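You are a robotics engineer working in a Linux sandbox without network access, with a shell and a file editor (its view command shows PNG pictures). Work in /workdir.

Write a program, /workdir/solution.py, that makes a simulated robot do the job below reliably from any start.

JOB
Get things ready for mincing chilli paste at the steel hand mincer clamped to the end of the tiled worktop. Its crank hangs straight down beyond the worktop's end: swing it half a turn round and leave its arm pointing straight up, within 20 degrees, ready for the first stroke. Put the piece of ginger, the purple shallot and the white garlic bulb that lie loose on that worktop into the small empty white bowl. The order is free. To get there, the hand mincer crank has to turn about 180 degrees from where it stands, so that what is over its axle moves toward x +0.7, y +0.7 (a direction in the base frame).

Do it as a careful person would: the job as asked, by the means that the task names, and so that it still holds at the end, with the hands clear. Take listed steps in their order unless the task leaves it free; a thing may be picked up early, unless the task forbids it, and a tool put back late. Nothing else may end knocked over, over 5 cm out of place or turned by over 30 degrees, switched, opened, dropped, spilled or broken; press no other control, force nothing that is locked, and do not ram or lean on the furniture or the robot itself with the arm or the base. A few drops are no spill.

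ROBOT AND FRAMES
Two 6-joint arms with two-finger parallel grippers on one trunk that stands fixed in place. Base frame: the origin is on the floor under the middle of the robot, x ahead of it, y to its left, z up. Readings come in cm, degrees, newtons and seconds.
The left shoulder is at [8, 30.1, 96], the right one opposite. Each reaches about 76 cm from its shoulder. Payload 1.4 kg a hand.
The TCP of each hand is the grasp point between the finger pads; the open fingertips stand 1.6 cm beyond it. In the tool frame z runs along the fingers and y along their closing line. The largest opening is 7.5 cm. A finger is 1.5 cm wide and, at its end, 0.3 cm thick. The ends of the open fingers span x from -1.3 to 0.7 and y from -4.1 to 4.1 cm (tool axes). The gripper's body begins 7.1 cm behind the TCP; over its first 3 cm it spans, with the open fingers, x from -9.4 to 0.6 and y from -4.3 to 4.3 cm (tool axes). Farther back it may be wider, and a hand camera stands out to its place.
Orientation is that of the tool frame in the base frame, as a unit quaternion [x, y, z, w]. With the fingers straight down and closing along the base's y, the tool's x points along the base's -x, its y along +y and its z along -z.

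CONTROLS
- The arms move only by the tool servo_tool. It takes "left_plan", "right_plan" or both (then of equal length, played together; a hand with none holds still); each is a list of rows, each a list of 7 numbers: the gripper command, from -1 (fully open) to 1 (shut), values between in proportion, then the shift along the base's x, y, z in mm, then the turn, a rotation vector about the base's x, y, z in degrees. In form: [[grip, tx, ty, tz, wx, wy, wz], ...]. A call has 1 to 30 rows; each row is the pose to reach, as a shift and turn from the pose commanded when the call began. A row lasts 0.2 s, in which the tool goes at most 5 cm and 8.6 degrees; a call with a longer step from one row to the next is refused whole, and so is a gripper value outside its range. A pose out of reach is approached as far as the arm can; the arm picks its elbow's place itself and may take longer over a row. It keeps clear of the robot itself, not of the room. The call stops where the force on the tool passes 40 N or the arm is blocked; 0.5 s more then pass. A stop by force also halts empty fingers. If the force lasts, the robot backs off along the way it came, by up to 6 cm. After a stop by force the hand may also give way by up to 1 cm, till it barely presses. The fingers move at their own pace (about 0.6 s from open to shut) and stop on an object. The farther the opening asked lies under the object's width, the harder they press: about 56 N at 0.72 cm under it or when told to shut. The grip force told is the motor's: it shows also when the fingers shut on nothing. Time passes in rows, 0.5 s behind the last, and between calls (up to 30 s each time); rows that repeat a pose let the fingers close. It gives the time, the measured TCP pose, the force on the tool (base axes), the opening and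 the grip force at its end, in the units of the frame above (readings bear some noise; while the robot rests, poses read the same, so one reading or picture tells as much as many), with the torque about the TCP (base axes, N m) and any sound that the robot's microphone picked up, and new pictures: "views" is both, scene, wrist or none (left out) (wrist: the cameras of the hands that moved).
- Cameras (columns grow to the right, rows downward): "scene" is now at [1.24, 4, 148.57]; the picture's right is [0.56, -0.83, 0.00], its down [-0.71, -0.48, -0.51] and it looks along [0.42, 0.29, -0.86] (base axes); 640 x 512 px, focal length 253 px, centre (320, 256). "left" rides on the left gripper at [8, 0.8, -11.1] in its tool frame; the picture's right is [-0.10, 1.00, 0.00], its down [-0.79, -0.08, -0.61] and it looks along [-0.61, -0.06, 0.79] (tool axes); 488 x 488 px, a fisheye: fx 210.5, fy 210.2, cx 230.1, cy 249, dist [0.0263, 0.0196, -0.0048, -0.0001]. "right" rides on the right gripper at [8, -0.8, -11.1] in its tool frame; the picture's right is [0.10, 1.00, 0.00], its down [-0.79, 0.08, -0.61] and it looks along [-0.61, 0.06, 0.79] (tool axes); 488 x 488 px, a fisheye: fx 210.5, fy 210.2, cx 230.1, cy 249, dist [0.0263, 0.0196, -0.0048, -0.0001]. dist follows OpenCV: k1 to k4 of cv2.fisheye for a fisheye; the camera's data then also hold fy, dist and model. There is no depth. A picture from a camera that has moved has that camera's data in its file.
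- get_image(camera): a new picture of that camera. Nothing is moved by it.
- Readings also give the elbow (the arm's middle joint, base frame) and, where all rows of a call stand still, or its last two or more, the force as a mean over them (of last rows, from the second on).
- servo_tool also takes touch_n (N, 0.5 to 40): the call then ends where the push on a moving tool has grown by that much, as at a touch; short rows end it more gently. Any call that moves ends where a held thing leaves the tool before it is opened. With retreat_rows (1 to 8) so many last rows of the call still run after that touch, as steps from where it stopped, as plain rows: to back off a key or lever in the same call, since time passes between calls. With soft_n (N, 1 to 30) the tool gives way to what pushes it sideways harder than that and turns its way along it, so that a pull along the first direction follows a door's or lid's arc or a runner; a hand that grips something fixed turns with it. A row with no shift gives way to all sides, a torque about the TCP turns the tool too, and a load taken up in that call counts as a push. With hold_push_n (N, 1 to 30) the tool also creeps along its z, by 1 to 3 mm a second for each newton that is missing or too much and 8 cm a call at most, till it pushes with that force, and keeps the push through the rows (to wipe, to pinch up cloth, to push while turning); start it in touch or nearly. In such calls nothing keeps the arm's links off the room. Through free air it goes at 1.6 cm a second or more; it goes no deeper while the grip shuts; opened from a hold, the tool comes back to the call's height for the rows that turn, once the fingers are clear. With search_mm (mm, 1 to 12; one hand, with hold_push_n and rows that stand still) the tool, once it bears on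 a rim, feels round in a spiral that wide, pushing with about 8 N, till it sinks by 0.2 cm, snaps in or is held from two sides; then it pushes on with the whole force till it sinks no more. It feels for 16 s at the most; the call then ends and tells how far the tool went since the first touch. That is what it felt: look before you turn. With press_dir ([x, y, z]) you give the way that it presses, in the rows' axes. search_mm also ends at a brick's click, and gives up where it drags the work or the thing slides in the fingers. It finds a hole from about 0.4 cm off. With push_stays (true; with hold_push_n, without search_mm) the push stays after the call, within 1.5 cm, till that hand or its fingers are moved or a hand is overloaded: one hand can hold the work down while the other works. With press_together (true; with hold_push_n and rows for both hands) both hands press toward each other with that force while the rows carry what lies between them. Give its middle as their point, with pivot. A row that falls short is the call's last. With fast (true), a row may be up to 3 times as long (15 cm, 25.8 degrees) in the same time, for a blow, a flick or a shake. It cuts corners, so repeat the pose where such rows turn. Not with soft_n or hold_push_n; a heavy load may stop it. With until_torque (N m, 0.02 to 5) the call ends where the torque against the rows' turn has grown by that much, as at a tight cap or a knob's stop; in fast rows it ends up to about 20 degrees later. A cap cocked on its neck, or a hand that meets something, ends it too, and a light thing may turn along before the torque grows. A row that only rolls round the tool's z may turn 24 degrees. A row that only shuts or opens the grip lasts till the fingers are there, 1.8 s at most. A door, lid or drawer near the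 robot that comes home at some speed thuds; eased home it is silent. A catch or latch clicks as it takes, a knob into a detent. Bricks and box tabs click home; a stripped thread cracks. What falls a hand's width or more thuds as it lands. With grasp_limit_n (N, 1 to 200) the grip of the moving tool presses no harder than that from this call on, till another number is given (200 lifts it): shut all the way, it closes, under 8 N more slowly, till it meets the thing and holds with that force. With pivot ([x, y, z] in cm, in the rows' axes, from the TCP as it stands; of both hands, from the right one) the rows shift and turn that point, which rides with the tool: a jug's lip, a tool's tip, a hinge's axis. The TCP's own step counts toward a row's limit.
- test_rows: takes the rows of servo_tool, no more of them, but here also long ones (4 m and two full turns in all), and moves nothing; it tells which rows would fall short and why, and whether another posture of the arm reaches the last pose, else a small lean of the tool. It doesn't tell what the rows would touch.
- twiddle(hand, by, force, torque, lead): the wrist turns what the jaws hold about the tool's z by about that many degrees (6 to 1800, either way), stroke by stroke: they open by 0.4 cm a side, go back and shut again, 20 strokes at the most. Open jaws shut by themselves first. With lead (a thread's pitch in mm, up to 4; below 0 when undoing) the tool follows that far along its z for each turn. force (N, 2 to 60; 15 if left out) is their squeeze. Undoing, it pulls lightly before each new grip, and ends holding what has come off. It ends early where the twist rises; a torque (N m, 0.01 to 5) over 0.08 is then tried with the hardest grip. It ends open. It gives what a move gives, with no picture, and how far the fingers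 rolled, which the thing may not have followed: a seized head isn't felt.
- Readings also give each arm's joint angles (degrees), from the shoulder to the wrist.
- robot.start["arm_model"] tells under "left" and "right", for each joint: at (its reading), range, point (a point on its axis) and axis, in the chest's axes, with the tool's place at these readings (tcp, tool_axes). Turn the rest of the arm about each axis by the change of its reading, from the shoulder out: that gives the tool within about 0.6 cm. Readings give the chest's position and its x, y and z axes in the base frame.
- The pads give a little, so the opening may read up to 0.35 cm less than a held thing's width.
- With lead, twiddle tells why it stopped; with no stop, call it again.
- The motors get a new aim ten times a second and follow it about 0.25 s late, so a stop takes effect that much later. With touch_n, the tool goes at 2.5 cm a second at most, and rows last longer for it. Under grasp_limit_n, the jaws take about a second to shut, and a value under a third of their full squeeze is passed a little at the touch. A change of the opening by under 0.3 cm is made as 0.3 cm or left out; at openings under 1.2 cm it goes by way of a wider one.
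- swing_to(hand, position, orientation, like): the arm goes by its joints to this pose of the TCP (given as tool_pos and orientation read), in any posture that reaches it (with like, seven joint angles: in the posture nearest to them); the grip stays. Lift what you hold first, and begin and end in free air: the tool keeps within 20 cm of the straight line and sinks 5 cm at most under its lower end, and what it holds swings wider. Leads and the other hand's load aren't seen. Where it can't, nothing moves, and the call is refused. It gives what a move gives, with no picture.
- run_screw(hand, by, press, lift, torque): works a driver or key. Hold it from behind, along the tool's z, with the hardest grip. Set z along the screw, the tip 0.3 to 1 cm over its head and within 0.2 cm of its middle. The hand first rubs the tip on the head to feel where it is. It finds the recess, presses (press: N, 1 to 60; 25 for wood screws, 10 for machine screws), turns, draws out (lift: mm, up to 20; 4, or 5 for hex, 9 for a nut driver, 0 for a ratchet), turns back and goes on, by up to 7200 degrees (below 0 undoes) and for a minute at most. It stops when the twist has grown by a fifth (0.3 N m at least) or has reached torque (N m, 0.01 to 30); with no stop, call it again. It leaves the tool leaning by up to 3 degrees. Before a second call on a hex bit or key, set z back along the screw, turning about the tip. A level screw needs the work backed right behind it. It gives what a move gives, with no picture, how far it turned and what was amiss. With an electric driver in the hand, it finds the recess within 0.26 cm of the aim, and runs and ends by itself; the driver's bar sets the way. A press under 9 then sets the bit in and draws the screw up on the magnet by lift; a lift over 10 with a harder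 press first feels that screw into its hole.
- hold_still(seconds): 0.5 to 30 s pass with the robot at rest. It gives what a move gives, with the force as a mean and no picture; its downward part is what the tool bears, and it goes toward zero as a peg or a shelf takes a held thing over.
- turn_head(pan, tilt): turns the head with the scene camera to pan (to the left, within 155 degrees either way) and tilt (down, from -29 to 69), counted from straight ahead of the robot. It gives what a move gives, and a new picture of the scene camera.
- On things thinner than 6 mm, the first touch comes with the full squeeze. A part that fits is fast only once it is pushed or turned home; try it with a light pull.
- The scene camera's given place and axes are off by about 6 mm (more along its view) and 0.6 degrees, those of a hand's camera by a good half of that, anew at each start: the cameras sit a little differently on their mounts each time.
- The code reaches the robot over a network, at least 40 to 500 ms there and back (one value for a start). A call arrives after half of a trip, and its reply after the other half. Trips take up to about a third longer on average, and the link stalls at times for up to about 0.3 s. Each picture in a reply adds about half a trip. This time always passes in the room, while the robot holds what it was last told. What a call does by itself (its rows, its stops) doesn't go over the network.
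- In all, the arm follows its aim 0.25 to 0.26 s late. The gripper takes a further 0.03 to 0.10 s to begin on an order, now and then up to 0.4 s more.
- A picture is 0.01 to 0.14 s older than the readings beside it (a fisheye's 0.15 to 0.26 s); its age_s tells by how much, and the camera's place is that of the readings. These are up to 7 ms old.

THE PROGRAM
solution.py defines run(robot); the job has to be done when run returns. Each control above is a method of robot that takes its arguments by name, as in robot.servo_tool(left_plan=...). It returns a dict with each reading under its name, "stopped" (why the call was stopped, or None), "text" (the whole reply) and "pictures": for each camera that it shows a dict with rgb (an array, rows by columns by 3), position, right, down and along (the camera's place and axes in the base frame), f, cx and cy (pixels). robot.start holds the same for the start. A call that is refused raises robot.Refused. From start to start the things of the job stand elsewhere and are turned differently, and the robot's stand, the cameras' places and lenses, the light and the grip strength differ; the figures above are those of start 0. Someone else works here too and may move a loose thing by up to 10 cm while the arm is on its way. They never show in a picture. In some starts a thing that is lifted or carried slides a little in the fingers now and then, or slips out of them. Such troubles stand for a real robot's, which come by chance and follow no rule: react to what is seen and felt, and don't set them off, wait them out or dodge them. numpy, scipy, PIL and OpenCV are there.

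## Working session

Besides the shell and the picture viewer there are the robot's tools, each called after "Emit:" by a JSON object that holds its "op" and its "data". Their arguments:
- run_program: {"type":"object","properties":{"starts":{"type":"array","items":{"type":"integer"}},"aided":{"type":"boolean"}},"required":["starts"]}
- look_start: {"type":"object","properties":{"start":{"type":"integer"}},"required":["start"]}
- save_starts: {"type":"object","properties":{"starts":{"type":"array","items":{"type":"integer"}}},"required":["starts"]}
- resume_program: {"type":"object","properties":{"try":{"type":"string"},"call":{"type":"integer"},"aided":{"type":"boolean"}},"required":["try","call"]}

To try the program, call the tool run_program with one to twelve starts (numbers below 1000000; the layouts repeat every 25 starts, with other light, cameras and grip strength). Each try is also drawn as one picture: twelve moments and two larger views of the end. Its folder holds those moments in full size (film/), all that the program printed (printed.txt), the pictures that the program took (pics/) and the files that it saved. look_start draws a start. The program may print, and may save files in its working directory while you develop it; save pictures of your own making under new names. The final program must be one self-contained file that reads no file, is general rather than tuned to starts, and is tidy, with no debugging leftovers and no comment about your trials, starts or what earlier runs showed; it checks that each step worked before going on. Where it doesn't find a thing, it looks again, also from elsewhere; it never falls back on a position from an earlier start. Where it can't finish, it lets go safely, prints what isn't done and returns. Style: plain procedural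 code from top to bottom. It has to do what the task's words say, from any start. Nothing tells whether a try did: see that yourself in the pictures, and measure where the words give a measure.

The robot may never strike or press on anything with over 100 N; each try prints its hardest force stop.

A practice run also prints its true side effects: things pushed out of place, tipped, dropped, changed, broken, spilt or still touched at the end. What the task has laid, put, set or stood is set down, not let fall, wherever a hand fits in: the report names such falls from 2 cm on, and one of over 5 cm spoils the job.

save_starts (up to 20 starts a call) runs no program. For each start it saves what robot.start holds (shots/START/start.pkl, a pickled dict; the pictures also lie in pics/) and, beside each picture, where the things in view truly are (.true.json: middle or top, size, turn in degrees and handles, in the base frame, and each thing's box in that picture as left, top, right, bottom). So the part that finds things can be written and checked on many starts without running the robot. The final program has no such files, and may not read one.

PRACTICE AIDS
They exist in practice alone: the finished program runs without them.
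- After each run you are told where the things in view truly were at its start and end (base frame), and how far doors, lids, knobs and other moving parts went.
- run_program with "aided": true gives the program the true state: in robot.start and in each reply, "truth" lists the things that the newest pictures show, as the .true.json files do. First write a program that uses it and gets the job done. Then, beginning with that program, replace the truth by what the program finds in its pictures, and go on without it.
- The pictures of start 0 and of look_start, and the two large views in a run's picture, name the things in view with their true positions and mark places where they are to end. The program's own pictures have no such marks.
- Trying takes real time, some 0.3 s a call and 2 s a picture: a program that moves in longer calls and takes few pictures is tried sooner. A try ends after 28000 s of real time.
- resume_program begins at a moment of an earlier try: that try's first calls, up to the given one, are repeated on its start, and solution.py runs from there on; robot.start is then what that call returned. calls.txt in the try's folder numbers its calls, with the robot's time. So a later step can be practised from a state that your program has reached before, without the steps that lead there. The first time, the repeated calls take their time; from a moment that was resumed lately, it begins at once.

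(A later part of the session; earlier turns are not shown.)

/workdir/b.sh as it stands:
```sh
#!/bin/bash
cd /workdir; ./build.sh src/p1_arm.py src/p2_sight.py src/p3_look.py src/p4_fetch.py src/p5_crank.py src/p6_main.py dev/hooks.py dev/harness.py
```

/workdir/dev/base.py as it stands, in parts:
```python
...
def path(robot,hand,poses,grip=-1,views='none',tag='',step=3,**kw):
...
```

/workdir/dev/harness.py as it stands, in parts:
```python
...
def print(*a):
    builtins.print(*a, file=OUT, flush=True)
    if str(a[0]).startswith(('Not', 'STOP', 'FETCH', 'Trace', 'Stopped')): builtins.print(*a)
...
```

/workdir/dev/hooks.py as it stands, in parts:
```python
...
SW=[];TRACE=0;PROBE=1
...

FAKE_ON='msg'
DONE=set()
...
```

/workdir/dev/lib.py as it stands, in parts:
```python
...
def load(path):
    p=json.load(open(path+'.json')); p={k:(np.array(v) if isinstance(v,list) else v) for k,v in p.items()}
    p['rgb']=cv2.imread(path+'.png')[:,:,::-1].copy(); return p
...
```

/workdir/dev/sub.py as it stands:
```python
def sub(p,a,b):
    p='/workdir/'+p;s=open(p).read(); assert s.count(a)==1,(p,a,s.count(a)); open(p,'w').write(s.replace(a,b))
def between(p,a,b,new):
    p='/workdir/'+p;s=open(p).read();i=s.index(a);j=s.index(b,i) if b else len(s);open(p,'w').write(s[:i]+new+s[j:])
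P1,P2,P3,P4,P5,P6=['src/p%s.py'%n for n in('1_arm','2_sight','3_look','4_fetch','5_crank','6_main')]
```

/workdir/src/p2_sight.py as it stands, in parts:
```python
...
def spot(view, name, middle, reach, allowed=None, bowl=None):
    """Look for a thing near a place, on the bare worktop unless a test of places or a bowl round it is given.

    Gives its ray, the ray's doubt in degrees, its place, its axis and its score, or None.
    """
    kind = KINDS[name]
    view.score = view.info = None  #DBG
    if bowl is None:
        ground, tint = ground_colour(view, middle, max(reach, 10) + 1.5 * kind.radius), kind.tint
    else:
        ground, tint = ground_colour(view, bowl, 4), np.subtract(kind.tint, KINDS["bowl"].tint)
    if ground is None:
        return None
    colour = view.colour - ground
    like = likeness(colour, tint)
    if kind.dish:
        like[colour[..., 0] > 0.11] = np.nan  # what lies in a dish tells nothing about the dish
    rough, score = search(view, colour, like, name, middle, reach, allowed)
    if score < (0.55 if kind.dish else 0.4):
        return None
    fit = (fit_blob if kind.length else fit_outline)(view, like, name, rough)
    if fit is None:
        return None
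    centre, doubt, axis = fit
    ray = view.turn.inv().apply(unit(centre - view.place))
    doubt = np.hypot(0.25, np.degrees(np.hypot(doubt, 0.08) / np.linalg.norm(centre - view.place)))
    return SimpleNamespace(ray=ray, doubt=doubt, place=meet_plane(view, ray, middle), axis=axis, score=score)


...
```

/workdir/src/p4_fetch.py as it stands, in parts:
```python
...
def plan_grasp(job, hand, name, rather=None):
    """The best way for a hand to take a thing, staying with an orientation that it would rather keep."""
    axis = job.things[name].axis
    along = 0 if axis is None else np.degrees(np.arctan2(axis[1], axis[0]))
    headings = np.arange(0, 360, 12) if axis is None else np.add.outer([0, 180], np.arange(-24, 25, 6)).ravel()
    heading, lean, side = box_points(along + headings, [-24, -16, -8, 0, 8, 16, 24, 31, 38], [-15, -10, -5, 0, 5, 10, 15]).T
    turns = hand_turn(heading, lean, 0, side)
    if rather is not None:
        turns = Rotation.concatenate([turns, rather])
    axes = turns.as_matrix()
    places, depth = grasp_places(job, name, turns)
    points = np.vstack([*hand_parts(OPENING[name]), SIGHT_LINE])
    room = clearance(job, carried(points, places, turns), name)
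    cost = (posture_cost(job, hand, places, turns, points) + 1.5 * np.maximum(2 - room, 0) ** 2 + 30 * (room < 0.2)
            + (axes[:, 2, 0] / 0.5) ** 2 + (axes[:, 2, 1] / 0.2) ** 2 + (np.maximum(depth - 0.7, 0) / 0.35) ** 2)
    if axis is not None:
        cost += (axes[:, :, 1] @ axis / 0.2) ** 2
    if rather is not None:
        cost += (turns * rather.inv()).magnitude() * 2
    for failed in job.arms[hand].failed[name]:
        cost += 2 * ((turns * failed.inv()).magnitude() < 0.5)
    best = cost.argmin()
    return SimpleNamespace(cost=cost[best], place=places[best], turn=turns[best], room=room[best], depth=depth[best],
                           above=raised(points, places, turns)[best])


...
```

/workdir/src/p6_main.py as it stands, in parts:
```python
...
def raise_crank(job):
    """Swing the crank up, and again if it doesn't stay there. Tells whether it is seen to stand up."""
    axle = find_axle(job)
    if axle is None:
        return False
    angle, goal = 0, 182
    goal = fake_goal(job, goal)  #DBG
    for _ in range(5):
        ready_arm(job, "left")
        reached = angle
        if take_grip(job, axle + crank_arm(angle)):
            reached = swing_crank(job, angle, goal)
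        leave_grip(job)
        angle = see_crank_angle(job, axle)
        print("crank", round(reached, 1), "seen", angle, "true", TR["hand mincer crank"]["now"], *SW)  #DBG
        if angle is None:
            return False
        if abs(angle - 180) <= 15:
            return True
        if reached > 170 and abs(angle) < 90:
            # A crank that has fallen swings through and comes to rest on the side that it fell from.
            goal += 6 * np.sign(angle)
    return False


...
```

```bash
cd /workdir; for s in 3 16 23 24; do echo == $s; grep -E "^crank|  grip" runs/023_start$s/dbg.txt | cut -c1-90; done; echo; grep -v -E "^crank|  grip" runs/023_start24/dbg.txt | cut -c1-170 | grep -v "stock plate" | head -120
```

```text
== 3
  grip 18 True (0.97, 0.0) [ 1.13 -0.5   0.1 ]
  grip 13 True (0.79, 0.0) [ 0.94 -0.43  0.18]
  grip 7 True (1.35, 0.0) [ 0.46 -0.53  0.33]
crank 165.2 seen 16 true 8.6 9(9):2.0/0.3 17(16):1.4/0.3 25(24):1.1/0.3 33(32):1.1/0.2 40(
  grip 18 True (1.12, 0.0) [ 0.1  -1.17  0.61]
  grip 13 True (0.67, 0.0) [ 0.38 -0.93  0.29]
  grip 7 True (1.29, 0.0) [ 0.13 -0.99  0.38]
crank 165.3 seen 10 true 8.5 9(9):2.0/0.3 17(16):1.4/0.3 25(24):1.1/0.3 33(32):1.1/0.2 40(
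  grip 18 True (1.16, 0.0) [ 0.96 -0.91  0.05]
  grip 13 True (0.79, 0.0) [ 0.8  -0.8   0.09]
  grip 7 True (1.33, 0.0) [ 0.18 -0.93  0.32]
crank 164.9 seen 17 true 8.6 9(9):2.0/0.3 17(16):1.4/0.3 25(24):1.1/0.3 33(32):1.1/0.2 40(
  grip 18 True (1.11, 0.0) [-0.05 -1.31  0.66]
  grip 13 True (0.67, 0.0) [ 0.37 -1.1   0.26]
  grip 7 True (1.31, 0.0) [ 0.01 -1.18  0.39]
crank 165.4 seen 18 true 8.6 9(9):2.0/0.3 17(16):1.4/0.3 25(24):1.1/0.3 33(32):1.1/0.2 40(
  grip 18 True (1.08, 0.0) [-0.22 -1.41  0.68]
  grip 13 True (0.66, 0.0) [ 0.16 -1.2   0.3 ]
  grip 7 True (1.27, 0.0) [-0.06 -1.24  0.4 ]
crank 165.6 seen 19 true 8.5 9(9):2.0/0.3 17(16):1.4/0.3 25(24):1.1/0.3 33(32):1.1/0.2 40(
== 16
  grip 18 True (0.93, 0.0) [1.42 0.44 0.19]
  grip 13 True (0.68, 0.0) [1.47 0.77 0.02]
  grip 7 True (0.69, 0.0) [0.75 0.63 0.28]
crank 164.9 seen 7 true 7.6 8(8):2.0/0.8 16(16):2.2/0.7 23(23):2.2/0.7 31(30):2.8/0.8 38(3
  grip 18 True (1.19, 0.0) [1.53 0.33 0.15]
  grip 13 True (0.71, 0.0) [1.48 0.69 0.01]
  grip 7 True (0.7, 0.0) [0.69 0.54 0.26]
crank 164.7 seen 7 true 7.6 8(8):2.0/0.8 16(16):2.2/0.7 23(23):2.2/0.7 31(30):2.8/0.8 38(3
  grip 18 True (1.21, 0.0) [1.54 0.34 0.17]
  grip 13 True (0.71, 0.0) [1.48 0.68 0.04]
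  grip 7 True (0.68, 0.0) [0.73 0.53 0.27]
crank 165.3 seen 7 true 7.7 8(8):2.0/0.8 16(16):2.2/0.7 23(23):2.2/0.7 31(30):2.8/0.8 38(3
  grip 18 True (0.94, 0.0) [1.54 0.3  0.16]
  grip 13 True (0.71, 0.0) [1.43 0.66 0.05]
  grip 7 True (0.7, 0.0) [0.7  0.52 0.28]
crank 165.2 seen 7 true 7.6 8(8):2.0/0.8 16(16):2.2/0.7 23(23):2.2/0.7 31(30):2.8/0.8 38(3
  grip 18 True (1.19, 0.0) [1.55 0.28 0.15]
  grip 13 True (0.71, 0.0) [1.35 0.62 0.08]
  grip 7 True (0.69, 0.0) [0.68 0.49 0.3 ]
crank 165.1 seen 7 true 7.6 8(8):2.0/0.8 16(16):2.2/0.7 23(23):2.2/0.7 31(30):2.8/0.8 38(3
== 23
  grip 18 True (0.91, 0.09) [-1.    0.01  0.17]
  grip 13 True (0.75, 0.0) [-1.97  0.21  0.61]
  grip 7 True (0.64, 0.0) [-1.47  0.18  0.49]
crank 196.9 seen -9 true 351.5 8(7):2.0/-1.5 15(15):2.2/-1.5 22(22):2.6/-1.5 30(29):3.4/-1
  grip 18 True (0.92, 0.08) [-0.98 -0.06  0.13]
  grip 13 True (0.75, 0.0) [-1.98  0.06  0.63]
  grip 7 True (0.63, 0.0) [-1.54  0.05  0.49]
crank 190.2 seen 193 true 549.1 8(7):2.0/-1.5 15(15):2.2/-1.5 22(22):2.6/-1.5 30(29):3.4/-
== 24
  grip 18 True (1.15, 0.0) [ 0.3  -1.11  0.31]
  grip 13 True (0.96, 0.0) [-0.19 -1.14  0.63]
  grip 7 True (1.36, 0.0) [ 0.03 -1.1   0.6 ]
crank 165.8 seen 7 true 8.0 8(7):2.0/0.0 15(14):2.2/-0.1 22(22):3.0/-0.1 30(29):3.6/-0.2 3
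  grip 18 True (1.12, 0.03) [ 0.45 -1.02  0.24]
  grip 13 True (1.01, 0.0) [-0.09 -1.09  0.61]
  grip 7 True (1.36, 0.0) [ 0.   -1.08  0.61]
crank 165.0 seen 6 true 8.0 8(7):2.0/0.0 15(14):2.2/-0.1 22(22):3.0/-0.1 30(29):3.6/-0.2 3
  grip 18 True (1.15, 0.02) [ 0.61 -1.03  0.17]
  grip 13 True (1.03, 0.0) [-0.01 -1.04  0.57]
  grip 7 True (1.41, 0.0) [ 0.1  -1.02  0.58]
crank 165.1 seen 6 true 8.0 8(7):2.0/0.0 15(14):2.2/-0.1 22(22):3.0/-0.1 30(29):3.6/-0.2 3
  grip 18 True (1.14, 0.05) [ 0.59 -1.01  0.16]
  grip 13 True (1.02, 0.0) [-0.04 -1.05  0.58]
  grip 7 True (1.41, 0.0) [ 0.09 -1.03  0.58]
crank 164.8 seen 7 true 8.0 8(7):2.0/0.0 15(14):2.2/-0.1 22(22):3.0/-0.1 30(29):3.6/-0.2 3
  grip 18 True (1.16, 0.01) [ 0.47 -1.04  0.24]
  grip 13 True (1.01, 0.0) [-0.08 -1.11  0.62]
  grip 7 True (1.36, 0.0) [-0.02 -1.1   0.62]
crank 165.0 seen 6 true 8.0 8(7):2.0/0.0 15(14):2.2/-0.1 22(22):3.0/-0.1 30(29):3.6/-0.2 3

    stock bowl out 0.85114026 (23, 5.87) True in 0.85114026 (23, 5.87) False
    stock ginger out 0.8911832 (0.56, 0.0) True in 0.05561996 None False
    stock garlic out 0.96483076 (48, 1.99) True in 0.0921384 None False
    stock shallot out 0.9078203 (48, 1.21) True in 0.022677433 None False
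survey 43.4 ['bowl', 'plate', 'ginger', 'garlic', 'shallot'] {}
  plan ginger left 0.6 2.4 room 1.5 depth 0.74 fall 1.4 [-27.  61.  65.  52.  -8. 106.] [ -28.   66.   51.   38.  -14. -107.]
  plan ginger right 12.8 -1.0 room 1.3 depth 1.76 fall 0.2 [ 43.  70.  51.  21.   2. -14.] [34. 67. 53. 23. 22. 27.]
STOP-FAKE move ginger [-6.8  2.3  0. ]
FETCH FAILED ginger
    stock bowl out 0.84033614 (21, 5.88) True in 0.84033614 (21, 5.88) False
    stock ginger out 0.8938714 (0.56, 0.0) True in 0.052668933 None False
    stock garlic out 0.9536961 (48, 1.99) True in 0.11675571 None False
    stock shallot out 0.9096896 (48, 1.23) True in 0.03029643 None False
survey 58.5 ['bowl', 'plate', 'ginger', 'garlic', 'shallot'] {}
  plan garlic left 1.2 -0.0 room 2.1 depth 0.95 fall 0.5 [-39.  58.  68.  32. -10. -25.] [-28.  64.  61.  13.   1.  -9.]
  plan garlic right 0.1 0.3 room 1.9 depth 0.73 fall 0.8 [  40.   61.   63.   53.    8. -104.] [30. 66. 56. 15.  0. -9.]
STOP-FAKE move garlic [ 0.9 -4.7  0. ]
  near garlic 3.7 shift [-0.12  0.    0.  ] off [ 0.13 -0.11  4.74] landmark [ 0.06 -0.11 -0.03]
  near garlic 0 shift [-0.06 -0.02  0.  ] off [0.11 0.03 0.21] landmark [ 0.07 -0.13 -0.05]
  lifted garlic gap 4.08 in tool [-0.5   0.17  1.  ] believed [-0.35 -0.    1.24] shift [ 0.64 -0.01  0.  ]
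STOP-FAKE slip garlic 0.93 from bowl 0.8
FETCH FAILED garlic
    stock bowl out 0.8327004 (21, 5.89) True in 0.8327004 (21, 5.89) False
    stock ginger out 0.89480394 (0.56, 0.0) True in 0.05431668 None False
    stock garlic out 0.37209317 None False in 0.062875874 None False
    stock shallot out 0.89936364 (48, 1.22) True in 0.0229335 None False
    stock garlic out 0.39227438 None False in 0.05120465 None False
    stock garlic out 0.34840822 None False in 0.049773797 None False
    stock garlic out 0.35939085 None False in 0.07454482 None False
    stock garlic out 0.40877894 (13, 2.09) True in 0.110231094 None False
survey 123.2 ['bowl', 'plate', 'ginger', 'shallot', 'garlic'] {}
  plan shallot left 0.0 -1.6 room 2.3 depth 0.70 fall 0.8 [-33.  59.  68.  54.   0. -33.] [-32.  67.  55.  21. -22. -27.]
  plan shallot right 0.0 -1.5 room 4.3 depth 0.70 fall 0.9 [ 48.  63.  60.  57.   0. -96.] [31. 66. 59. 13.  0. -9.]
STOP-FAKE move shallot [ 7.9 -5.9  0. ]
  near shallot 3.1 shift [-0.01 -0.01  0.  ] off [ 0.19 -0.07  3.82] landmark [-0.03 -0.05 -0.01]
  near shallot 0 shift [-0.03 -0.07  0.  ] off [0.14 0.06 0.11] landmark [ 0.01  0.02 -0.01]
  lifted shallot gap 2.76 in tool [-0.28  0.49  0.51] believed [-0.52 -0.    0.81] shift [ 1.14 -0.43  0.  ]
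STOP-FAKE slip shallot 0.34 from bowl 12.2
FETCH FAILED shallot
    stock bowl out 0.83273745 (22, 5.75) True in 0.83273745 (22, 5.75) False
    stock ginger out 0.885118 (0.56, 0.0) True in 0.0458324 None False
    stock garlic out 0.38599187 None False in 0.05964999 None False
    stock shallot out 0.86401695 (48, 1.23) True in 0.021691127 None False
    stock garlic out 0.3413031 None False in 0.077607036 None False
    stock garlic out 0.36578378 None False in 0.08235893 None False
    stock garlic out 0.36680964 None False in 0.09047975 None False
    stock garlic out 0.39039466 None False in 0.090749666 None False
    stock garlic out 0.4131617 None False in 0.13606799 None False
    stock garlic out 0.42270452 None False in 0.08126126 None False
    stock garlic out 0.35298413 None False in 0.09149031 None False
    stock garlic out 0.37293726 None False in 0.06800583 None False
survey 214.5 ['bowl', 'plate', 'ginger', 'shallot'] {}
  plan ginger left 0.9 3.4 room 1.4 depth 0.78 fall 1.4 [-27.  63.  62.  54.  -8. 103.] [-32.  65.  57.  23.  -2.  67.]
  plan ginger right 13.5 -0.9 room 2.2 depth 1.81 fall 0.2 [ 43.  71.  49.  21.   4. -11.] [29. 63. 63. 12. -0. 10.]
  near ginger 2.7 shift [0.02 0.03 0.  ] off [ 0.18 -0.    3.34] landmark [0.19 0.3  0.17]
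  near ginger 0 shift [-0. -0.  0.] off [ 0.05  0.08 -0.04] landmark [0.2  0.26 0.22]
  lifted ginger gap 3.46 in tool [-0.75  0.25  0.64] believed [-0.43  0.    0.72] shift [ 1.03 -0.91  0.  ]
STOP-FAKE slip ginger 0.58 from bowl 6.0
FETCH FAILED ginger
    stock bowl out 0.8310385 (21, 5.9) True in 0.8310385 (21, 5.9) False
    stock ginger out 0.8704007 (0.57, 0.0) True in 0.05516671 None False
    stock garlic out 0.4383511 None False in 0.102849245 None False
    stock shallot out 0.8667026 (48, 1.25) True in 0.023448098 None False
    stock garlic out 0.34264344 None False in 0.086239964 None False
    stock garlic out 0.39149615 None False in 0.07113655 None False
    stock garlic out 0.3760438 None False in 0.09978675 None False
    stock garlic out 0.37847033 None False in 0.23769018 None False
    stock garlic out 0.40731996 (14, 2.26) True in 0.07299419 None False
survey 283.5 ['bowl', 'plate', 'shallot', 'ginger', 'garlic'] {}
  plan garlic left 123.9 0.2 room 1.4 depth 0.82 fall 0.7 [ -11.   86.   14.   86.   -5. -143.] [-28.  65.  59.  14.   0.  -9.]
  plan garlic right 121.2 0.2 room 1.4 depth 0.82 fall 0.7 [  30.   87.   14.   81.   -8. -102.] [30. 67. 55. 16.  1. -9.]
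FETCH FAILED garlic
    stock bowl out 0.81659544 (25, 5.77) True in 0.81659544 (25, 5.77) False
    stock ginger out 0.8655467 (0.56, 0.0) True in 0.060890317 None False
    stock garlic out 0.3958149 None False in 0.09781008 None False
    stock shallot out 0.87367237 (44, 1.21) True in 0.027088922 None False
    stock garlic out 0.39318568 None False in 0.11376023 None False
    stock garlic out 0.3357192 None False in 0.068503395 None False
    stock garlic out 0.3628119 None False in 0.08689375 None False
    stock garlic out 0.34008944 None False in 0.22356611 None False
    stock garlic out 0.36476648 None False in 0.110627785 None False
    stock garlic out 0.4404975 (19, 1.22) False in 0.06565511 None False
    stock garlic out 0.3406359 None False in 0.19729604 None False
    stock garlic out 0.3361797 None False in 0.12656868 None False
survey 342.2 ['bowl', 'plate', 'shallot', 'ginger'] {}
  plan shallot left 4.3 -1.9 room 0.8 depth 0.95 fall 0.5 [-38.  55.  79.  19. -28. -43.] [-28.  67.  57.  14.   1.  -9.]
  plan shallot right 4.3 -1.9 room 0.8 depth 0.95 fall 0.5 [38. 54. 82.  9. 16. 21.] [28. 68. 54. 16. -1.  9.]
  near shallot 3.1 shift [-0.07  0.02  0.  ] off [0.16 0.08 4.03] landmark [ 0.34 -0.02 -0.09]
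  near shallot 0 shift [-0.17 -0.06  0.  ] off [0.17 0.09 0.17] landmark [ 0.5   0.04 -0.11]
  lifted shallot gap 3.09 in tool [-0.07  0.13  1.57] believed [ 0.27 -0.    0.97] shift [ 1.29 -0.26  0.  ]
  release -1.9 fall 0.5 [ 1.04  0.6  -3.01]
   down shallot from bowl [1.7 0.9 2.8]
    bowl shallot 0.9347962 (47, 1.29) [ 1.78  1.13 -2.65]
   after shallot from bowl [1.9 0.9 2.7]
  plan ginger left 56.0 1.1 room -1.9 depth 1.01 fall 1.5 [-32.  61.  67.  31. -32. -54.] [-27.  63.  60.  20.  21.  45.]
  plan ginger right 56.0 1.6 room -1.9 depth 1.01 fall 1.7 [37. 66. 59. 17.  6.  7.] [ 26.  59.  66.  18. -21. -46.]
  near ginger 2.7 shift [0.02 0.02 0.  ] off [0.2  0.33 3.92] landmark [-0.15 -0.21  0.02]
  near ginger 0 shift [-0.73 -0.48  0.  ] off [1.13 0.53 0.5 ] landmark [ 0.58  0.28 -0.  ]
  lifted ginger gap 3.89 in tool [-1.   -1.6   3.21] believed [0.71 0.   1.23] shift [ 3.68 -0.91  0.  ]
FETCH FAILED ginger
    stock bowl out 0.84230125 (20, 5.88) True in 0.84230125 (20, 5.88) False
    stock ginger out 0.8705587 (0.59, 0.0) True in 0.05192501 None False
    stock garlic out 0.36304122 None False in 0.0979816 None False
    stock garlic out 0.34670407 None False in 0.08602996 None False
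    stock garlic out 0.3802765 None False in 0.062058963 None False
    stock garlic out 0.38153183 None False in 0.11945324 None False
    stock garlic out 0.3612669 None False in 0.13089441 None False
    stock garlic out 0.3650443 None False in 0.09303917 None False
    stock garlic out 0.41670632 (19, 2.14) True in 0.063139305 None False
survey 489.4 ['bowl', 'plate', 'ginger', 'garlic'] {'shallot': True}
  plan garlic left 126.0 4.2 room 1.0 depth 0.70 fall 1.8 [-25.  87.  14.  79.   0.  71.] [-27.  68.  51.  19.   1. -48.]
  plan garlic right 124.9 1.4 room 0.7 depth 0.90 fall 1.5 [ 19.  86.  14.  73. -15. -64.] [ 27.  61.  65.  13.   0. -10.]
FETCH FAILED garlic
    stock bowl out 0.82773733 (20, 5.88) True in 0.82773733 (20, 5.88) False
    stock ginger out 0.86185706 (0.6, 0.0) True in 0.060112882 None False
    stock garlic out 0.41385698 None False in 0.085553646 None False
    stock garlic out 0.35487503 None False in 0.068194665 None False
    stock garlic out 0.37728763 None False in 0.083541825 None False
    stock garlic out 0.35377496 None False in 0.13417041 None False
    stock garlic out 0.3997972 None False in 0.09336365 None False
```

View /workdir/runs/023_start24/film.png

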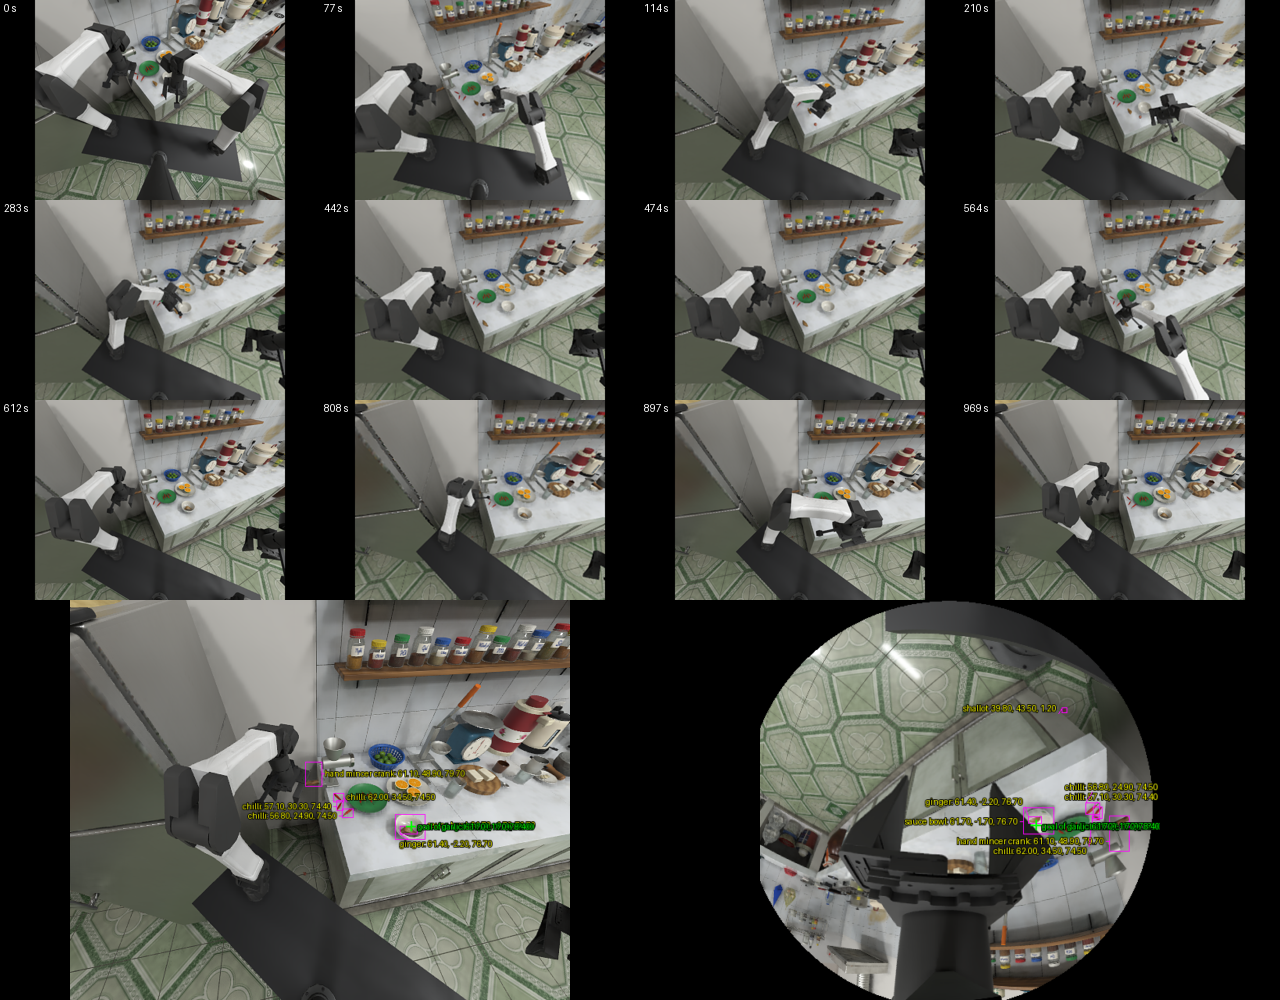

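```bash
cd /workdir/dev; export OMP_NUM_THREADS=1; python3 -W ignore ev.py ginger,shallot,grip,plate | cut -c1-250; python3 - <<'E'
import pickle,numpy as np
L=pickle.load(open('/workdir/runs/023_start24/log.pkl','rb'))
last={}
for i,e in enumerate(L):
    for t in e['r'].get('truth') or []:
        n=t['name'];c=np.array(t['centre'])
        if n in ('ginger','garlic','shallot','sauce bowl') and (n not in last or np.linalg.norm(c-last[n])>1): print(i,e['r']['clock'],n,c,t.get('yaw'));last[n]=c
print({t for t in L[-1]['TR']})
E
```

```text
ginger free hand good 235 [0.67 0.79 0.83 0.86] none 37 (>.6: 28) BAD [('022_21', 13, 0.86, 2.9)] 1
ginger free scene good 45 [0.41 0.45 0.77 0.85] none 19 (>.6: 0) BAD [] 0
ginger in hand good 83 [0.53 0.68 0.76 0.81] none 2 (>.6: 1) BAD [] 0
ginger in scene good 28 [0.62 0.64 0.73 0.77] none 37 (>.6: 0) BAD [] 0
grip grip hand good 81 [0.58 0.6  0.63 0.65] none 10 (>.6: 9) BAD [] 0
grip grip scene good 52 [0.55 0.57 0.58 0.6 ] none 5 (>.6: 0) BAD [('022_21', 105, 0.71, 4.0)] 1
plate free hand good 346 [0.56 0.74 0.82 0.85] none 437 (>.6: 108) BAD [('022_23', 13, 0.86, 2.9)] 1
plate free scene good 55 [0.81 0.83 0.83 0.84] none 0 (>.6: 0) BAD [('017_0', 3, 0.85, nan), ('017_6', 2, 0.88, nan), ('018_1', 3, 0.84, nan), ('018_2', 3, 0.86, nan), ('018_4', 3, 0.85, nan), ('018_7', 3, 0.82, nan), ('020_10', 3, 0.83, nan)] 21
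shallot free hand good 584 [0.63 0.87 0.95 0.96] none 119 (>.6: 2) BAD [('022_23', 13, 0.96, 2.8)] 1
shallot free scene good 67 [0.67 0.76 0.8  0.85] none 1 (>.6: 1) BAD [] 0
shallot in hand good 25 [0.47 0.71 0.83 0.88] none 4 (>.6: 2) BAD [] 0
shallot in scene good 15 [0.76 0.78 0.82 0.85] none 50 (>.6: 1) BAD [] 0
0 0.0 ginger [52.5 12.4 75.2] 45.0
0 0.0 sauce bowl [59.3  0.9 76.7] -136.0
0 0.0 shallot [41.8  4.  75.4] -58.0
0 0.0 garlic [47.7 -2.3 75.8] -64.0
48 84.3 garlic [47.3 -2.4 83.1] -64.0
50 87.3 garlic [52.8 -2.3 83.7] -64.0
51 88.7 garlic [  5.3 -29.8   5.6] 2.0
52 93.1 garlic [-17.1 -56.9   1.9] 100.0
86 153.8 shallot [41.5  4.4 82.8] -59.0
88 155.4 shallot [47.2  3.  83.6] -59.0
89 157.1 shallot [50.5  1.5 75.2] -161.0
132 242.1 ginger [51.9 12.8 82.4] 45.0
134 244.7 ginger [54.6  6.9 84.6] 45.0
135 246.1 ginger [54.6  6.8 75.2] 46.0
194 367.5 shallot [49.8  1.8 82. ] -155.0
196 370.3 shallot [61.3  2.2 87.4] -148.0
199 374.1 shallot [60.4  1.6 81.9] -148.0
200 376.5 shallot [60.9  1.8 77. ] -148.0
220 398.7 shallot [60.1  3.4 77.2] -151.0
221 400.1 sauce bowl [58.5  2.  77.7] -147.0
223 402.9 shallot [59.1  3.7 77. ] -165.0
231 416.4 sauce bowl [58.9  1.6 76.8] -115.0
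232 419.2 ginger [53.8  5.9 80.3] 40.0
232 419.2 sauce bowl [56.9  0.5 80.1] -128.0
232 419.2 shallot [58.5 -2.1 79.3] -163.0
234 422.6 ginger [58.5  0.3 85.7] 63.0
234 422.6 sauce bowl [63.5 -3.2 85.3] -104.0
234 422.6 shallot [65.6 -5.4 84.2] -128.0
237 426.9 ginger [58.   0.  92.6] 62.0
237 426.9 sauce bowl [63.1 -3.5 92.4] -104.0
237 426.9 shallot [65.2 -5.6 91.3] -128.0
238 429.8 ginger [57.9 -0.1 91.1] 61.0
238 429.8 sauce bowl [62.8 -3.5 91. ] -104.0
238 429.8 shallot [65.  -5.7 90. ] -127.0
240 433.7 ginger [39.5 12.6 75.2] 52.0
240 433.7 sauce bowl [61.7 -1.7 76.7] -94.0
240 433.7 shallot [39.5 42.8  1.5] 8.0
310 578.6 ginger [39.1 12.5 82.6] 54.0
312 583.5 ginger [59.8 -4.2 85.5] -67.0
315 587.8 ginger [61.2 -2.6 83.9] -67.0
316 589.5 ginger [61.2 -2.6 79.8] -67.0
319 593.5 ginger [61.4 -2.2 76.7] -68.0
{'shallot', 'dry goods cupboard left door', 'drinking glass', 'ginger', 'plastic dish', 'plate', 'hand mincer crank', 'lime', 'orange half', 'turmeric jar', 'garlic', 'sauce bowl', 'chilli'}
```

```bash
cd /workdir; python3 - <<'E'
import sys;sys.path.insert(0,'dev')
from sub import *
sub(P2,'''    if score < (0.55 if kind.dish else 0.4):
''','''    if score < (0.55 if allowed is None else 0.4):
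''')
sub(P4,'''1.5 * np.maximum(2 - room, 0) ** 2 + 30 * (room < 0.2)
            + (axes''','''1.5 * np.maximum(2 - room, 0) ** 2
            + 30 * (room < 0.2) + 100 * (room < -0.3)
            + (axes''')
sub(P6,'''    angle, goal = 0, 182
''','''    angle, goal = 0, 180
''')
sub(P6,'''        if reached > 170 and abs(angle) < 90:''','''        if reached > goal - 5 and abs(angle) < 90:''')
sub(P6,'''TR["hand mincer crank"]["now"], *SW)''','''TR["hand mincer crank"]["now"], *SW[-3:])''')
s=open('dev/harness.py').read()
s=s.replace("TR = {}\n","TR = {'hand mincer crank': dict(now=0, handles=[np.zeros(3)])}\n")
open('dev/harness.py','w').write(s)
s=open('dev/hooks.py').read()
s=s.replace("FAKE_ON='msg'","FAKE_ON=''").replace("PROBE=1","PROBE=0")
open('dev/hooks.py','w').write(s)
E
./b.sh
```

```text
1373 solution.py
```

Emit:
{"op": "run_program", "data": {"starts": [100,101,102,103,104,105,106,107]}}

```text
start 100: the program ran to its end; ended at 281 s after 150 calls; force stops 0; side effects: none; picture: runs/024_start100/film.png
truly, at the start (base frame, cm): hand mincer crank middle [58.4, 53.3, 79.6], turned to 0.0 degrees (shut 0.0, open 360.0); ginger middle [40.6, 16.4, 75.2], turned -30.0 degrees; sauce bowl middle [57.4, 5.0, 76.7], turned -161.0 degrees; shallot middle [41.3, 3.8, 75.4], turned 162.0 degrees; garlic middle [46.1, -2.3, 75.8], turned -40.0 degrees; chilli middle [53.2, 28.5, 74.5], turned 165.0 degrees; chilli middle [53.6, 33.8, 74.4], turned 6.0 degrees; chilli middle [58.5, 38.0, 74.5], turned -109.0 degrees; chilli middle [63.1, 27.2, 75.2], turned -150.0 degrees; chilli middle [65.6, 26.3, 75.3], turned 40.0 degrees; plastic dish middle [65.8, 24.8, 75.0], turned -135.0 degrees
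truly, at the end (base frame, cm): hand mincer crank middle [58.2, 53.2, 97.3], turned to 178.4 degrees (shut 0.0, open 360.0); ginger middle [58.9, 5.4, 76.7], turned 95.0 degrees; sauce bowl middle [57.4, 5.1, 76.7], turned -160.0 degrees; shallot middle [56.3, 2.3, 76.9], turned 122.0 degrees; garlic middle [55.3, 6.7, 77.3], turned -14.0 degrees; chilli middle [53.6, 33.8, 74.4], turned 6.0 degrees; chilli middle [53.2, 28.5, 74.5], turned 165.0 degrees; chilli middle [58.5, 38.0, 74.5], turned -109.0 degrees; chilli middle [63.1, 27.2, 75.2], turned -150.0 degrees; chilli middle [65.6, 26.3, 75.3], turned 40.0 degrees; plastic dish middle [65.8, 24.8, 75.0], turned -135.0 degrees
truly, parts that move: hand mincer crank turns from 0 (shut) to 360 (open) degrees: 0 at the start, 0 to 178.4 on the way, 178.4 at the end

start 101: the program ran to its end; ended at 281 s after 167 calls; force stops 0; side effects: none; picture: runs/024_start101/film.png
truly, at the start (base frame, cm): hand mincer crank middle [61.9, 49.8, 79.6], turned to 0.0 degrees (shut 0.0, open 360.0); ginger middle [49.4, 15.3, 75.2], turned 72.0 degrees; sauce bowl middle [60.9, 0.6, 76.7], turned 31.0 degrees; shallot middle [52.4, 7.7, 75.4], turned -179.0 degrees; garlic middle [45.2, 3.7, 75.8], turned 37.0 degrees; chilli middle [57.1, 30.3, 74.4], turned 6.0 degrees; chilli middle [56.8, 24.9, 74.5], turned 165.0 degrees; chilli middle [62.0, 34.5, 74.5], turned -109.0 degrees; chilli middle [66.7, 23.7, 75.2], turned -150.0 degrees; chilli middle [69.1, 22.8, 75.3], turned 40.0 degrees; plastic dish middle [69.3, 21.2, 75.0], turned -135.0 degrees
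truly, at the end (base frame, cm): hand mincer crank middle [62.0, 49.8, 97.3], turned to 180.2 degrees (shut 0.0, open 360.0); ginger middle [61.1, 0.5, 76.7], turned -97.0 degrees; sauce bowl middle [60.2, 0.2, 76.7], turned 31.0 degrees; shallot middle [58.5, -2.8, 77.5], turned 153.0 degrees; garlic middle [57.5, 0.3, 77.4], turned 122.0 degrees; chilli middle [57.1, 30.3, 74.4], turned 6.0 degrees; chilli middle [56.8, 24.9, 74.5], turned 165.0 degrees; chilli middle [62.0, 34.5, 74.5], turned -109.0 degrees
truly, parts that move: hand mincer crank turns from 0 (shut) to 360 (open) degrees: 0 at the start, 0 to 180.2 on the way, 180.2 at the end

start 102: the program ran to its end; ended at 250 s after 154 calls; force stops 0; side effects: none; picture: runs/024_start102/film.png
truly, at the start (base frame, cm): hand mincer crank middle [58.4, 53.3, 79.6], turned to 0.0 degrees (shut 0.0, open 360.0); ginger middle [47.0, 16.1, 75.2], turned -159.0 degrees; sauce bowl middle [59.9, -4.5, 76.7], turned 65.0 degrees; shallot middle [40.3, 9.9, 75.4], turned 96.0 degrees; garlic middle [46.2, 1.1, 75.8], turned -27.0 degrees; chilli middle [53.6, 33.8, 74.4], turned 6.0 degrees; chilli middle [53.2, 28.5, 74.5], turned 165.0 degrees; chilli middle [58.5, 38.0, 74.5], turned -109.0 degrees; chilli middle [63.1, 27.2, 75.2], turned -150.0 degrees; chilli middle [65.6, 26.3, 75.3], turned 40.0 degrees
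truly, at the end (base frame, cm): hand mincer crank middle [58.0, 52.9, 97.3], turned to 176.2 degrees (shut 0.0, open 360.0); ginger middle [59.5, -5.6, 76.7], turned -133.0 degrees; sauce bowl middle [59.4, -4.8, 76.7], turned 64.0 degrees; shallot middle [62.2, -6.6, 77.8], turned 110.0 degrees; garlic middle [57.8, -2.5, 77.8], turned -38.0 degrees; chilli middle [53.6, 33.8, 74.4], turned 6.0 degrees; chilli middle [53.2, 28.5, 74.5], turned 165.0 degrees; chilli middle [58.5, 38.0, 74.5], turned -109.0 degrees; chilli middle [63.1, 27.2, 75.2], turned -150.0 degrees; chilli middle [65.6, 26.3, 75.3], turned 40.0 degrees; plastic dish middle [65.8, 24.7, 75.0], turned -135.0 degrees; chilli middle [66.4, 23.7, 75.3], turned -131.0 degrees
truly, parts that move: hand mincer crank turns from 0 (shut) to 360 (open) degrees: 0 at the start, 0 to 176.2 on the way, 176.2 at the end

start 103: the program ran to its end; ended at 253 s after 150 calls; force stops 0; side effects: none; picture: runs/024_start103/film.png
truly, at the start (base frame, cm): hand mincer crank middle [58.4, 53.3, 79.6], turned to 0.0 degrees (shut 0.0, open 360.0); ginger middle [42.4, 12.6, 75.2], turned 55.0 degrees; sauce bowl middle [62.8, 2.8, 76.7], turned 129.0 degrees; shallot middle [37.1, 5.7, 75.4], turned 77.0 degrees; garlic middle [45.0, 3.2, 75.8], turned 81.0 degrees; chilli middle [53.2, 28.5, 74.5], turned 165.0 degrees; chilli middle [53.6, 33.8, 74.4], turned 6.0 degrees; chilli middle [58.5, 38.0, 74.5], turned -109.0 degrees; chilli middle [63.1, 27.2, 75.2], turned -150.0 degrees
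truly, at the end (base frame, cm): hand mincer crank middle [58.3, 53.2, 97.3], turned to 179.1 degrees (shut 0.0, open 360.0); ginger middle [63.8, 1.2, 76.9], turned -144.0 degrees; sauce bowl middle [62.4, 2.7, 76.7], turned 125.0 degrees; shallot middle [59.7, 1.6, 76.7], turned 56.0 degrees; garlic middle [61.2, 4.8, 77.3], turned 9.0 degrees; chilli middle [53.6, 33.8, 74.4], turned 6.0 degrees; chilli middle [53.2, 28.5, 74.5], turned 165.0 degrees; chilli middle [58.5, 38.0, 74.5], turned -109.0 degrees; chilli middle [63.1, 27.2, 75.2], turned -150.0 degrees; chilli middle [65.6, 26.3, 75.3], turned 40.0 degrees; plastic dish middle [65.8, 24.8, 75.0], turned -135.0 degrees
truly, parts that move: hand mincer crank turns from 0 (shut) to 360 (open) degrees: 0 at the start, 0 to 179.1 on the way, 179.1 at the end

start 104: the program ran to its end; ended at 238 s after 148 calls; force stops 0; side effects: none; picture: runs/024_start104/film.png
truly, at the start (base frame, cm): hand mincer crank middle [61.9, 49.8, 79.6], turned to 0.0 degrees (shut 0.0, open 360.0); ginger middle [47.2, 14.8, 75.2], turned -111.0 degrees; sauce bowl middle [57.3, -4.3, 76.7], turned 102.0 degrees; shallot middle [50.8, 9.3, 75.4], turned 115.0 degrees; garlic middle [42.3, 3.3, 75.8], turned 114.0 degrees; chilli middle [57.1, 30.3, 74.4], turned 6.0 degrees; chilli middle [56.8, 24.9, 74.5], turned 165.0 degrees; chilli middle [62.0, 34.5, 74.5], turned -109.0 degrees; chilli middle [66.7, 23.7, 75.2], turned -150.0 degrees
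truly, at the end (base frame, cm): hand mincer crank middle [61.6, 49.4, 97.3], turned to 176.4 degrees (shut 0.0, open 360.0); ginger middle [58.8, -4.6, 76.7], turned -96.0 degrees; sauce bowl middle [57.2, -4.4, 76.7], turned 100.0 degrees; shallot middle [55.8, -6.6, 76.8], turned -19.0 degrees; garlic middle [55.0, -3.4, 77.3], turned -21.0 degrees; chilli middle [57.1, 30.3, 74.4], turned 6.0 degrees; chilli middle [56.8, 24.9, 74.5], turned 165.0 degrees; chilli middle [62.0, 34.5, 74.5], turned -109.0 degrees; chilli middle [66.7, 23.7, 75.2], turned -150.0 degrees
truly, parts that move: hand mincer crank turns from 0 (shut) to 360 (open) degrees: 0 at the start, 0 to 176.4 on the way, 176.4 at the end

start 105: the program ran to its end; ended at 310 s after 152 calls; force stops 0; side effects: none; picture: runs/024_start105/film.png
truly, at the start (base frame, cm): hand mincer crank middle [58.4, 53.3, 79.6], turned to 0.0 degrees (shut 0.0, open 360.0); ginger middle [45.0, 20.6, 75.2], turned -80.0 degrees; sauce bowl middle [51.3, 8.3, 76.7], turned -121.0 degrees; shallot middle [38.5, 4.9, 75.4], turned 128.0 degrees; garlic middle [54.0, -3.8, 75.8], turned 137.0 degrees; chilli middle [53.2, 28.5, 74.5], turned 165.0 degrees; chilli middle [53.6, 33.8, 74.4], turned 6.0 degrees; chilli middle [58.5, 38.0, 74.5], turned -109.0 degrees; chilli middle [63.1, 27.2, 75.2], turned -150.0 degrees; chilli middle [65.6, 26.3, 75.3], turned 40.0 degrees; plastic dish middle [65.8, 24.7, 75.0], turned -135.0 degrees; chilli middle [66.4, 23.7, 75.3], turned -131.0 degrees
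truly, at the end (base frame, cm): hand mincer crank middle [57.5, 52.4, 97.2], turned to 171.5 degrees (shut 0.0, open 360.0); ginger middle [52.2, 7.7, 76.7], turned -98.0 degrees; sauce bowl middle [51.3, 8.3, 76.7], turned -121.0 degrees; shallot middle [49.2, 5.6, 77.7], turned -37.0 degrees; garlic middle [48.7, 9.0, 77.3], turned -82.0 degrees; chilli middle [53.6, 33.8, 74.4], turned 6.0 degrees; chilli middle [53.2, 28.5, 74.5], turned 165.0 degrees; chilli middle [58.5, 38.0, 74.5], turned -109.0 degrees; chilli middle [63.1, 27.2, 75.2], turned -150.0 degrees; chilli middle [65.6, 26.3, 75.3], turned 40.0 degrees; plastic dish middle [65.8, 24.7, 75.0], turned -135.0 degrees
truly, parts that move: hand mincer crank turns from 0 (shut) to 360 (open) degrees: 0 at the start, 0 to 171.5 on the way, 171.5 at the end

start 106: the program ran to its end; ended at 260 s after 150 calls; force stops 0; side effects: none; picture: runs/024_start106/film.png
truly, at the start (base frame, cm): hand mincer crank middle [61.9, 49.8, 79.6], turned to 0.0 degrees (shut 0.0, open 360.0); ginger middle [49.0, 12.7, 75.2], turned 157.0 degrees; sauce bowl middle [64.6, -1.8, 76.7], turned -163.0 degrees; shallot middle [53.9, 6.5, 75.4], turned -77.0 degrees; garlic middle [45.7, 2.8, 75.8], turned -11.0 degrees; chilli middle [56.8, 24.9, 74.5], turned 165.0 degrees; chilli middle [57.1, 30.3, 74.4], turned 6.0 degrees; chilli middle [62.0, 34.5, 74.5], turned -109.0 degrees; chilli middle [66.7, 23.7, 75.2], turned -150.0 degrees
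truly, at the end (base frame, cm): hand mincer crank middle [61.5, 49.3, 97.3], turned to 175.9 degrees (shut 0.0, open 360.0); ginger middle [65.4, -1.4, 76.7], turned 96.0 degrees; sauce bowl middle [64.2, -1.8, 76.7], turned -161.0 degrees; shallot middle [62.0, 0.6, 76.9], turned -5.0 degrees; garlic middle [61.9, -2.8, 77.3], turned -93.0 degrees; chilli middle [57.1, 30.3, 74.4], turned 6.0 degrees; chilli middle [56.8, 24.9, 74.5], turned 165.0 degrees; chilli middle [62.0, 34.5, 74.5], turned -109.0 degrees; chilli middle [66.7, 23.7, 75.2], turned -150.0 degrees
truly, parts that move: hand mincer crank turns from 0 (shut) to 360 (open) degrees: 0 at the start, 0 to 175.9 on the way, 175.9 at the end

start 107: the program ran to its end; ended at 310 s after 152 calls; force stops 0; side effects: none; picture: runs/024_start107/film.png
truly, at the start (base frame, cm): hand mincer crank middle [61.9, 49.8, 79.6], turned to 0.0 degrees (shut 0.0, open 360.0); ginger middle [51.8, 17.5, 75.2], turned 103.0 degrees; sauce bowl middle [57.7, -9.6, 76.7], turned 39.0 degrees; shallot middle [47.2, -2.4, 75.4], turned 54.0 degrees; garlic middle [49.8, 5.7, 75.8], turned 87.0 degrees; chilli middle [56.8, 24.9, 74.5], turned 165.0 degrees; chilli middle [57.1, 30.3, 74.4], turned 6.0 degrees
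truly, at the end (base frame, cm): hand mincer crank middle [61.7, 49.6, 97.3], turned to 178.2 degrees (shut 0.0, open 360.0); ginger middle [59.2, -10.1, 76.7], turned 82.0 degrees; sauce bowl middle [57.6, -9.8, 76.7], turned 35.0 degrees; shallot middle [56.8, -6.8, 76.9], turned 46.0 degrees; garlic middle [55.2, -9.8, 77.3], turned 67.0 degrees; chilli middle [57.1, 30.3, 74.4], turned 6.0 degrees; chilli middle [56.8, 24.9, 74.5], turned 165.0 degrees; chilli middle [62.0, 34.5, 74.5], turned -109.0 degrees
truly, parts that move: hand mincer crank turns from 0 (shut) to 360 (open) degrees: 0 at the start, 0 to 178.2 on the way, 178.2 at the end
```

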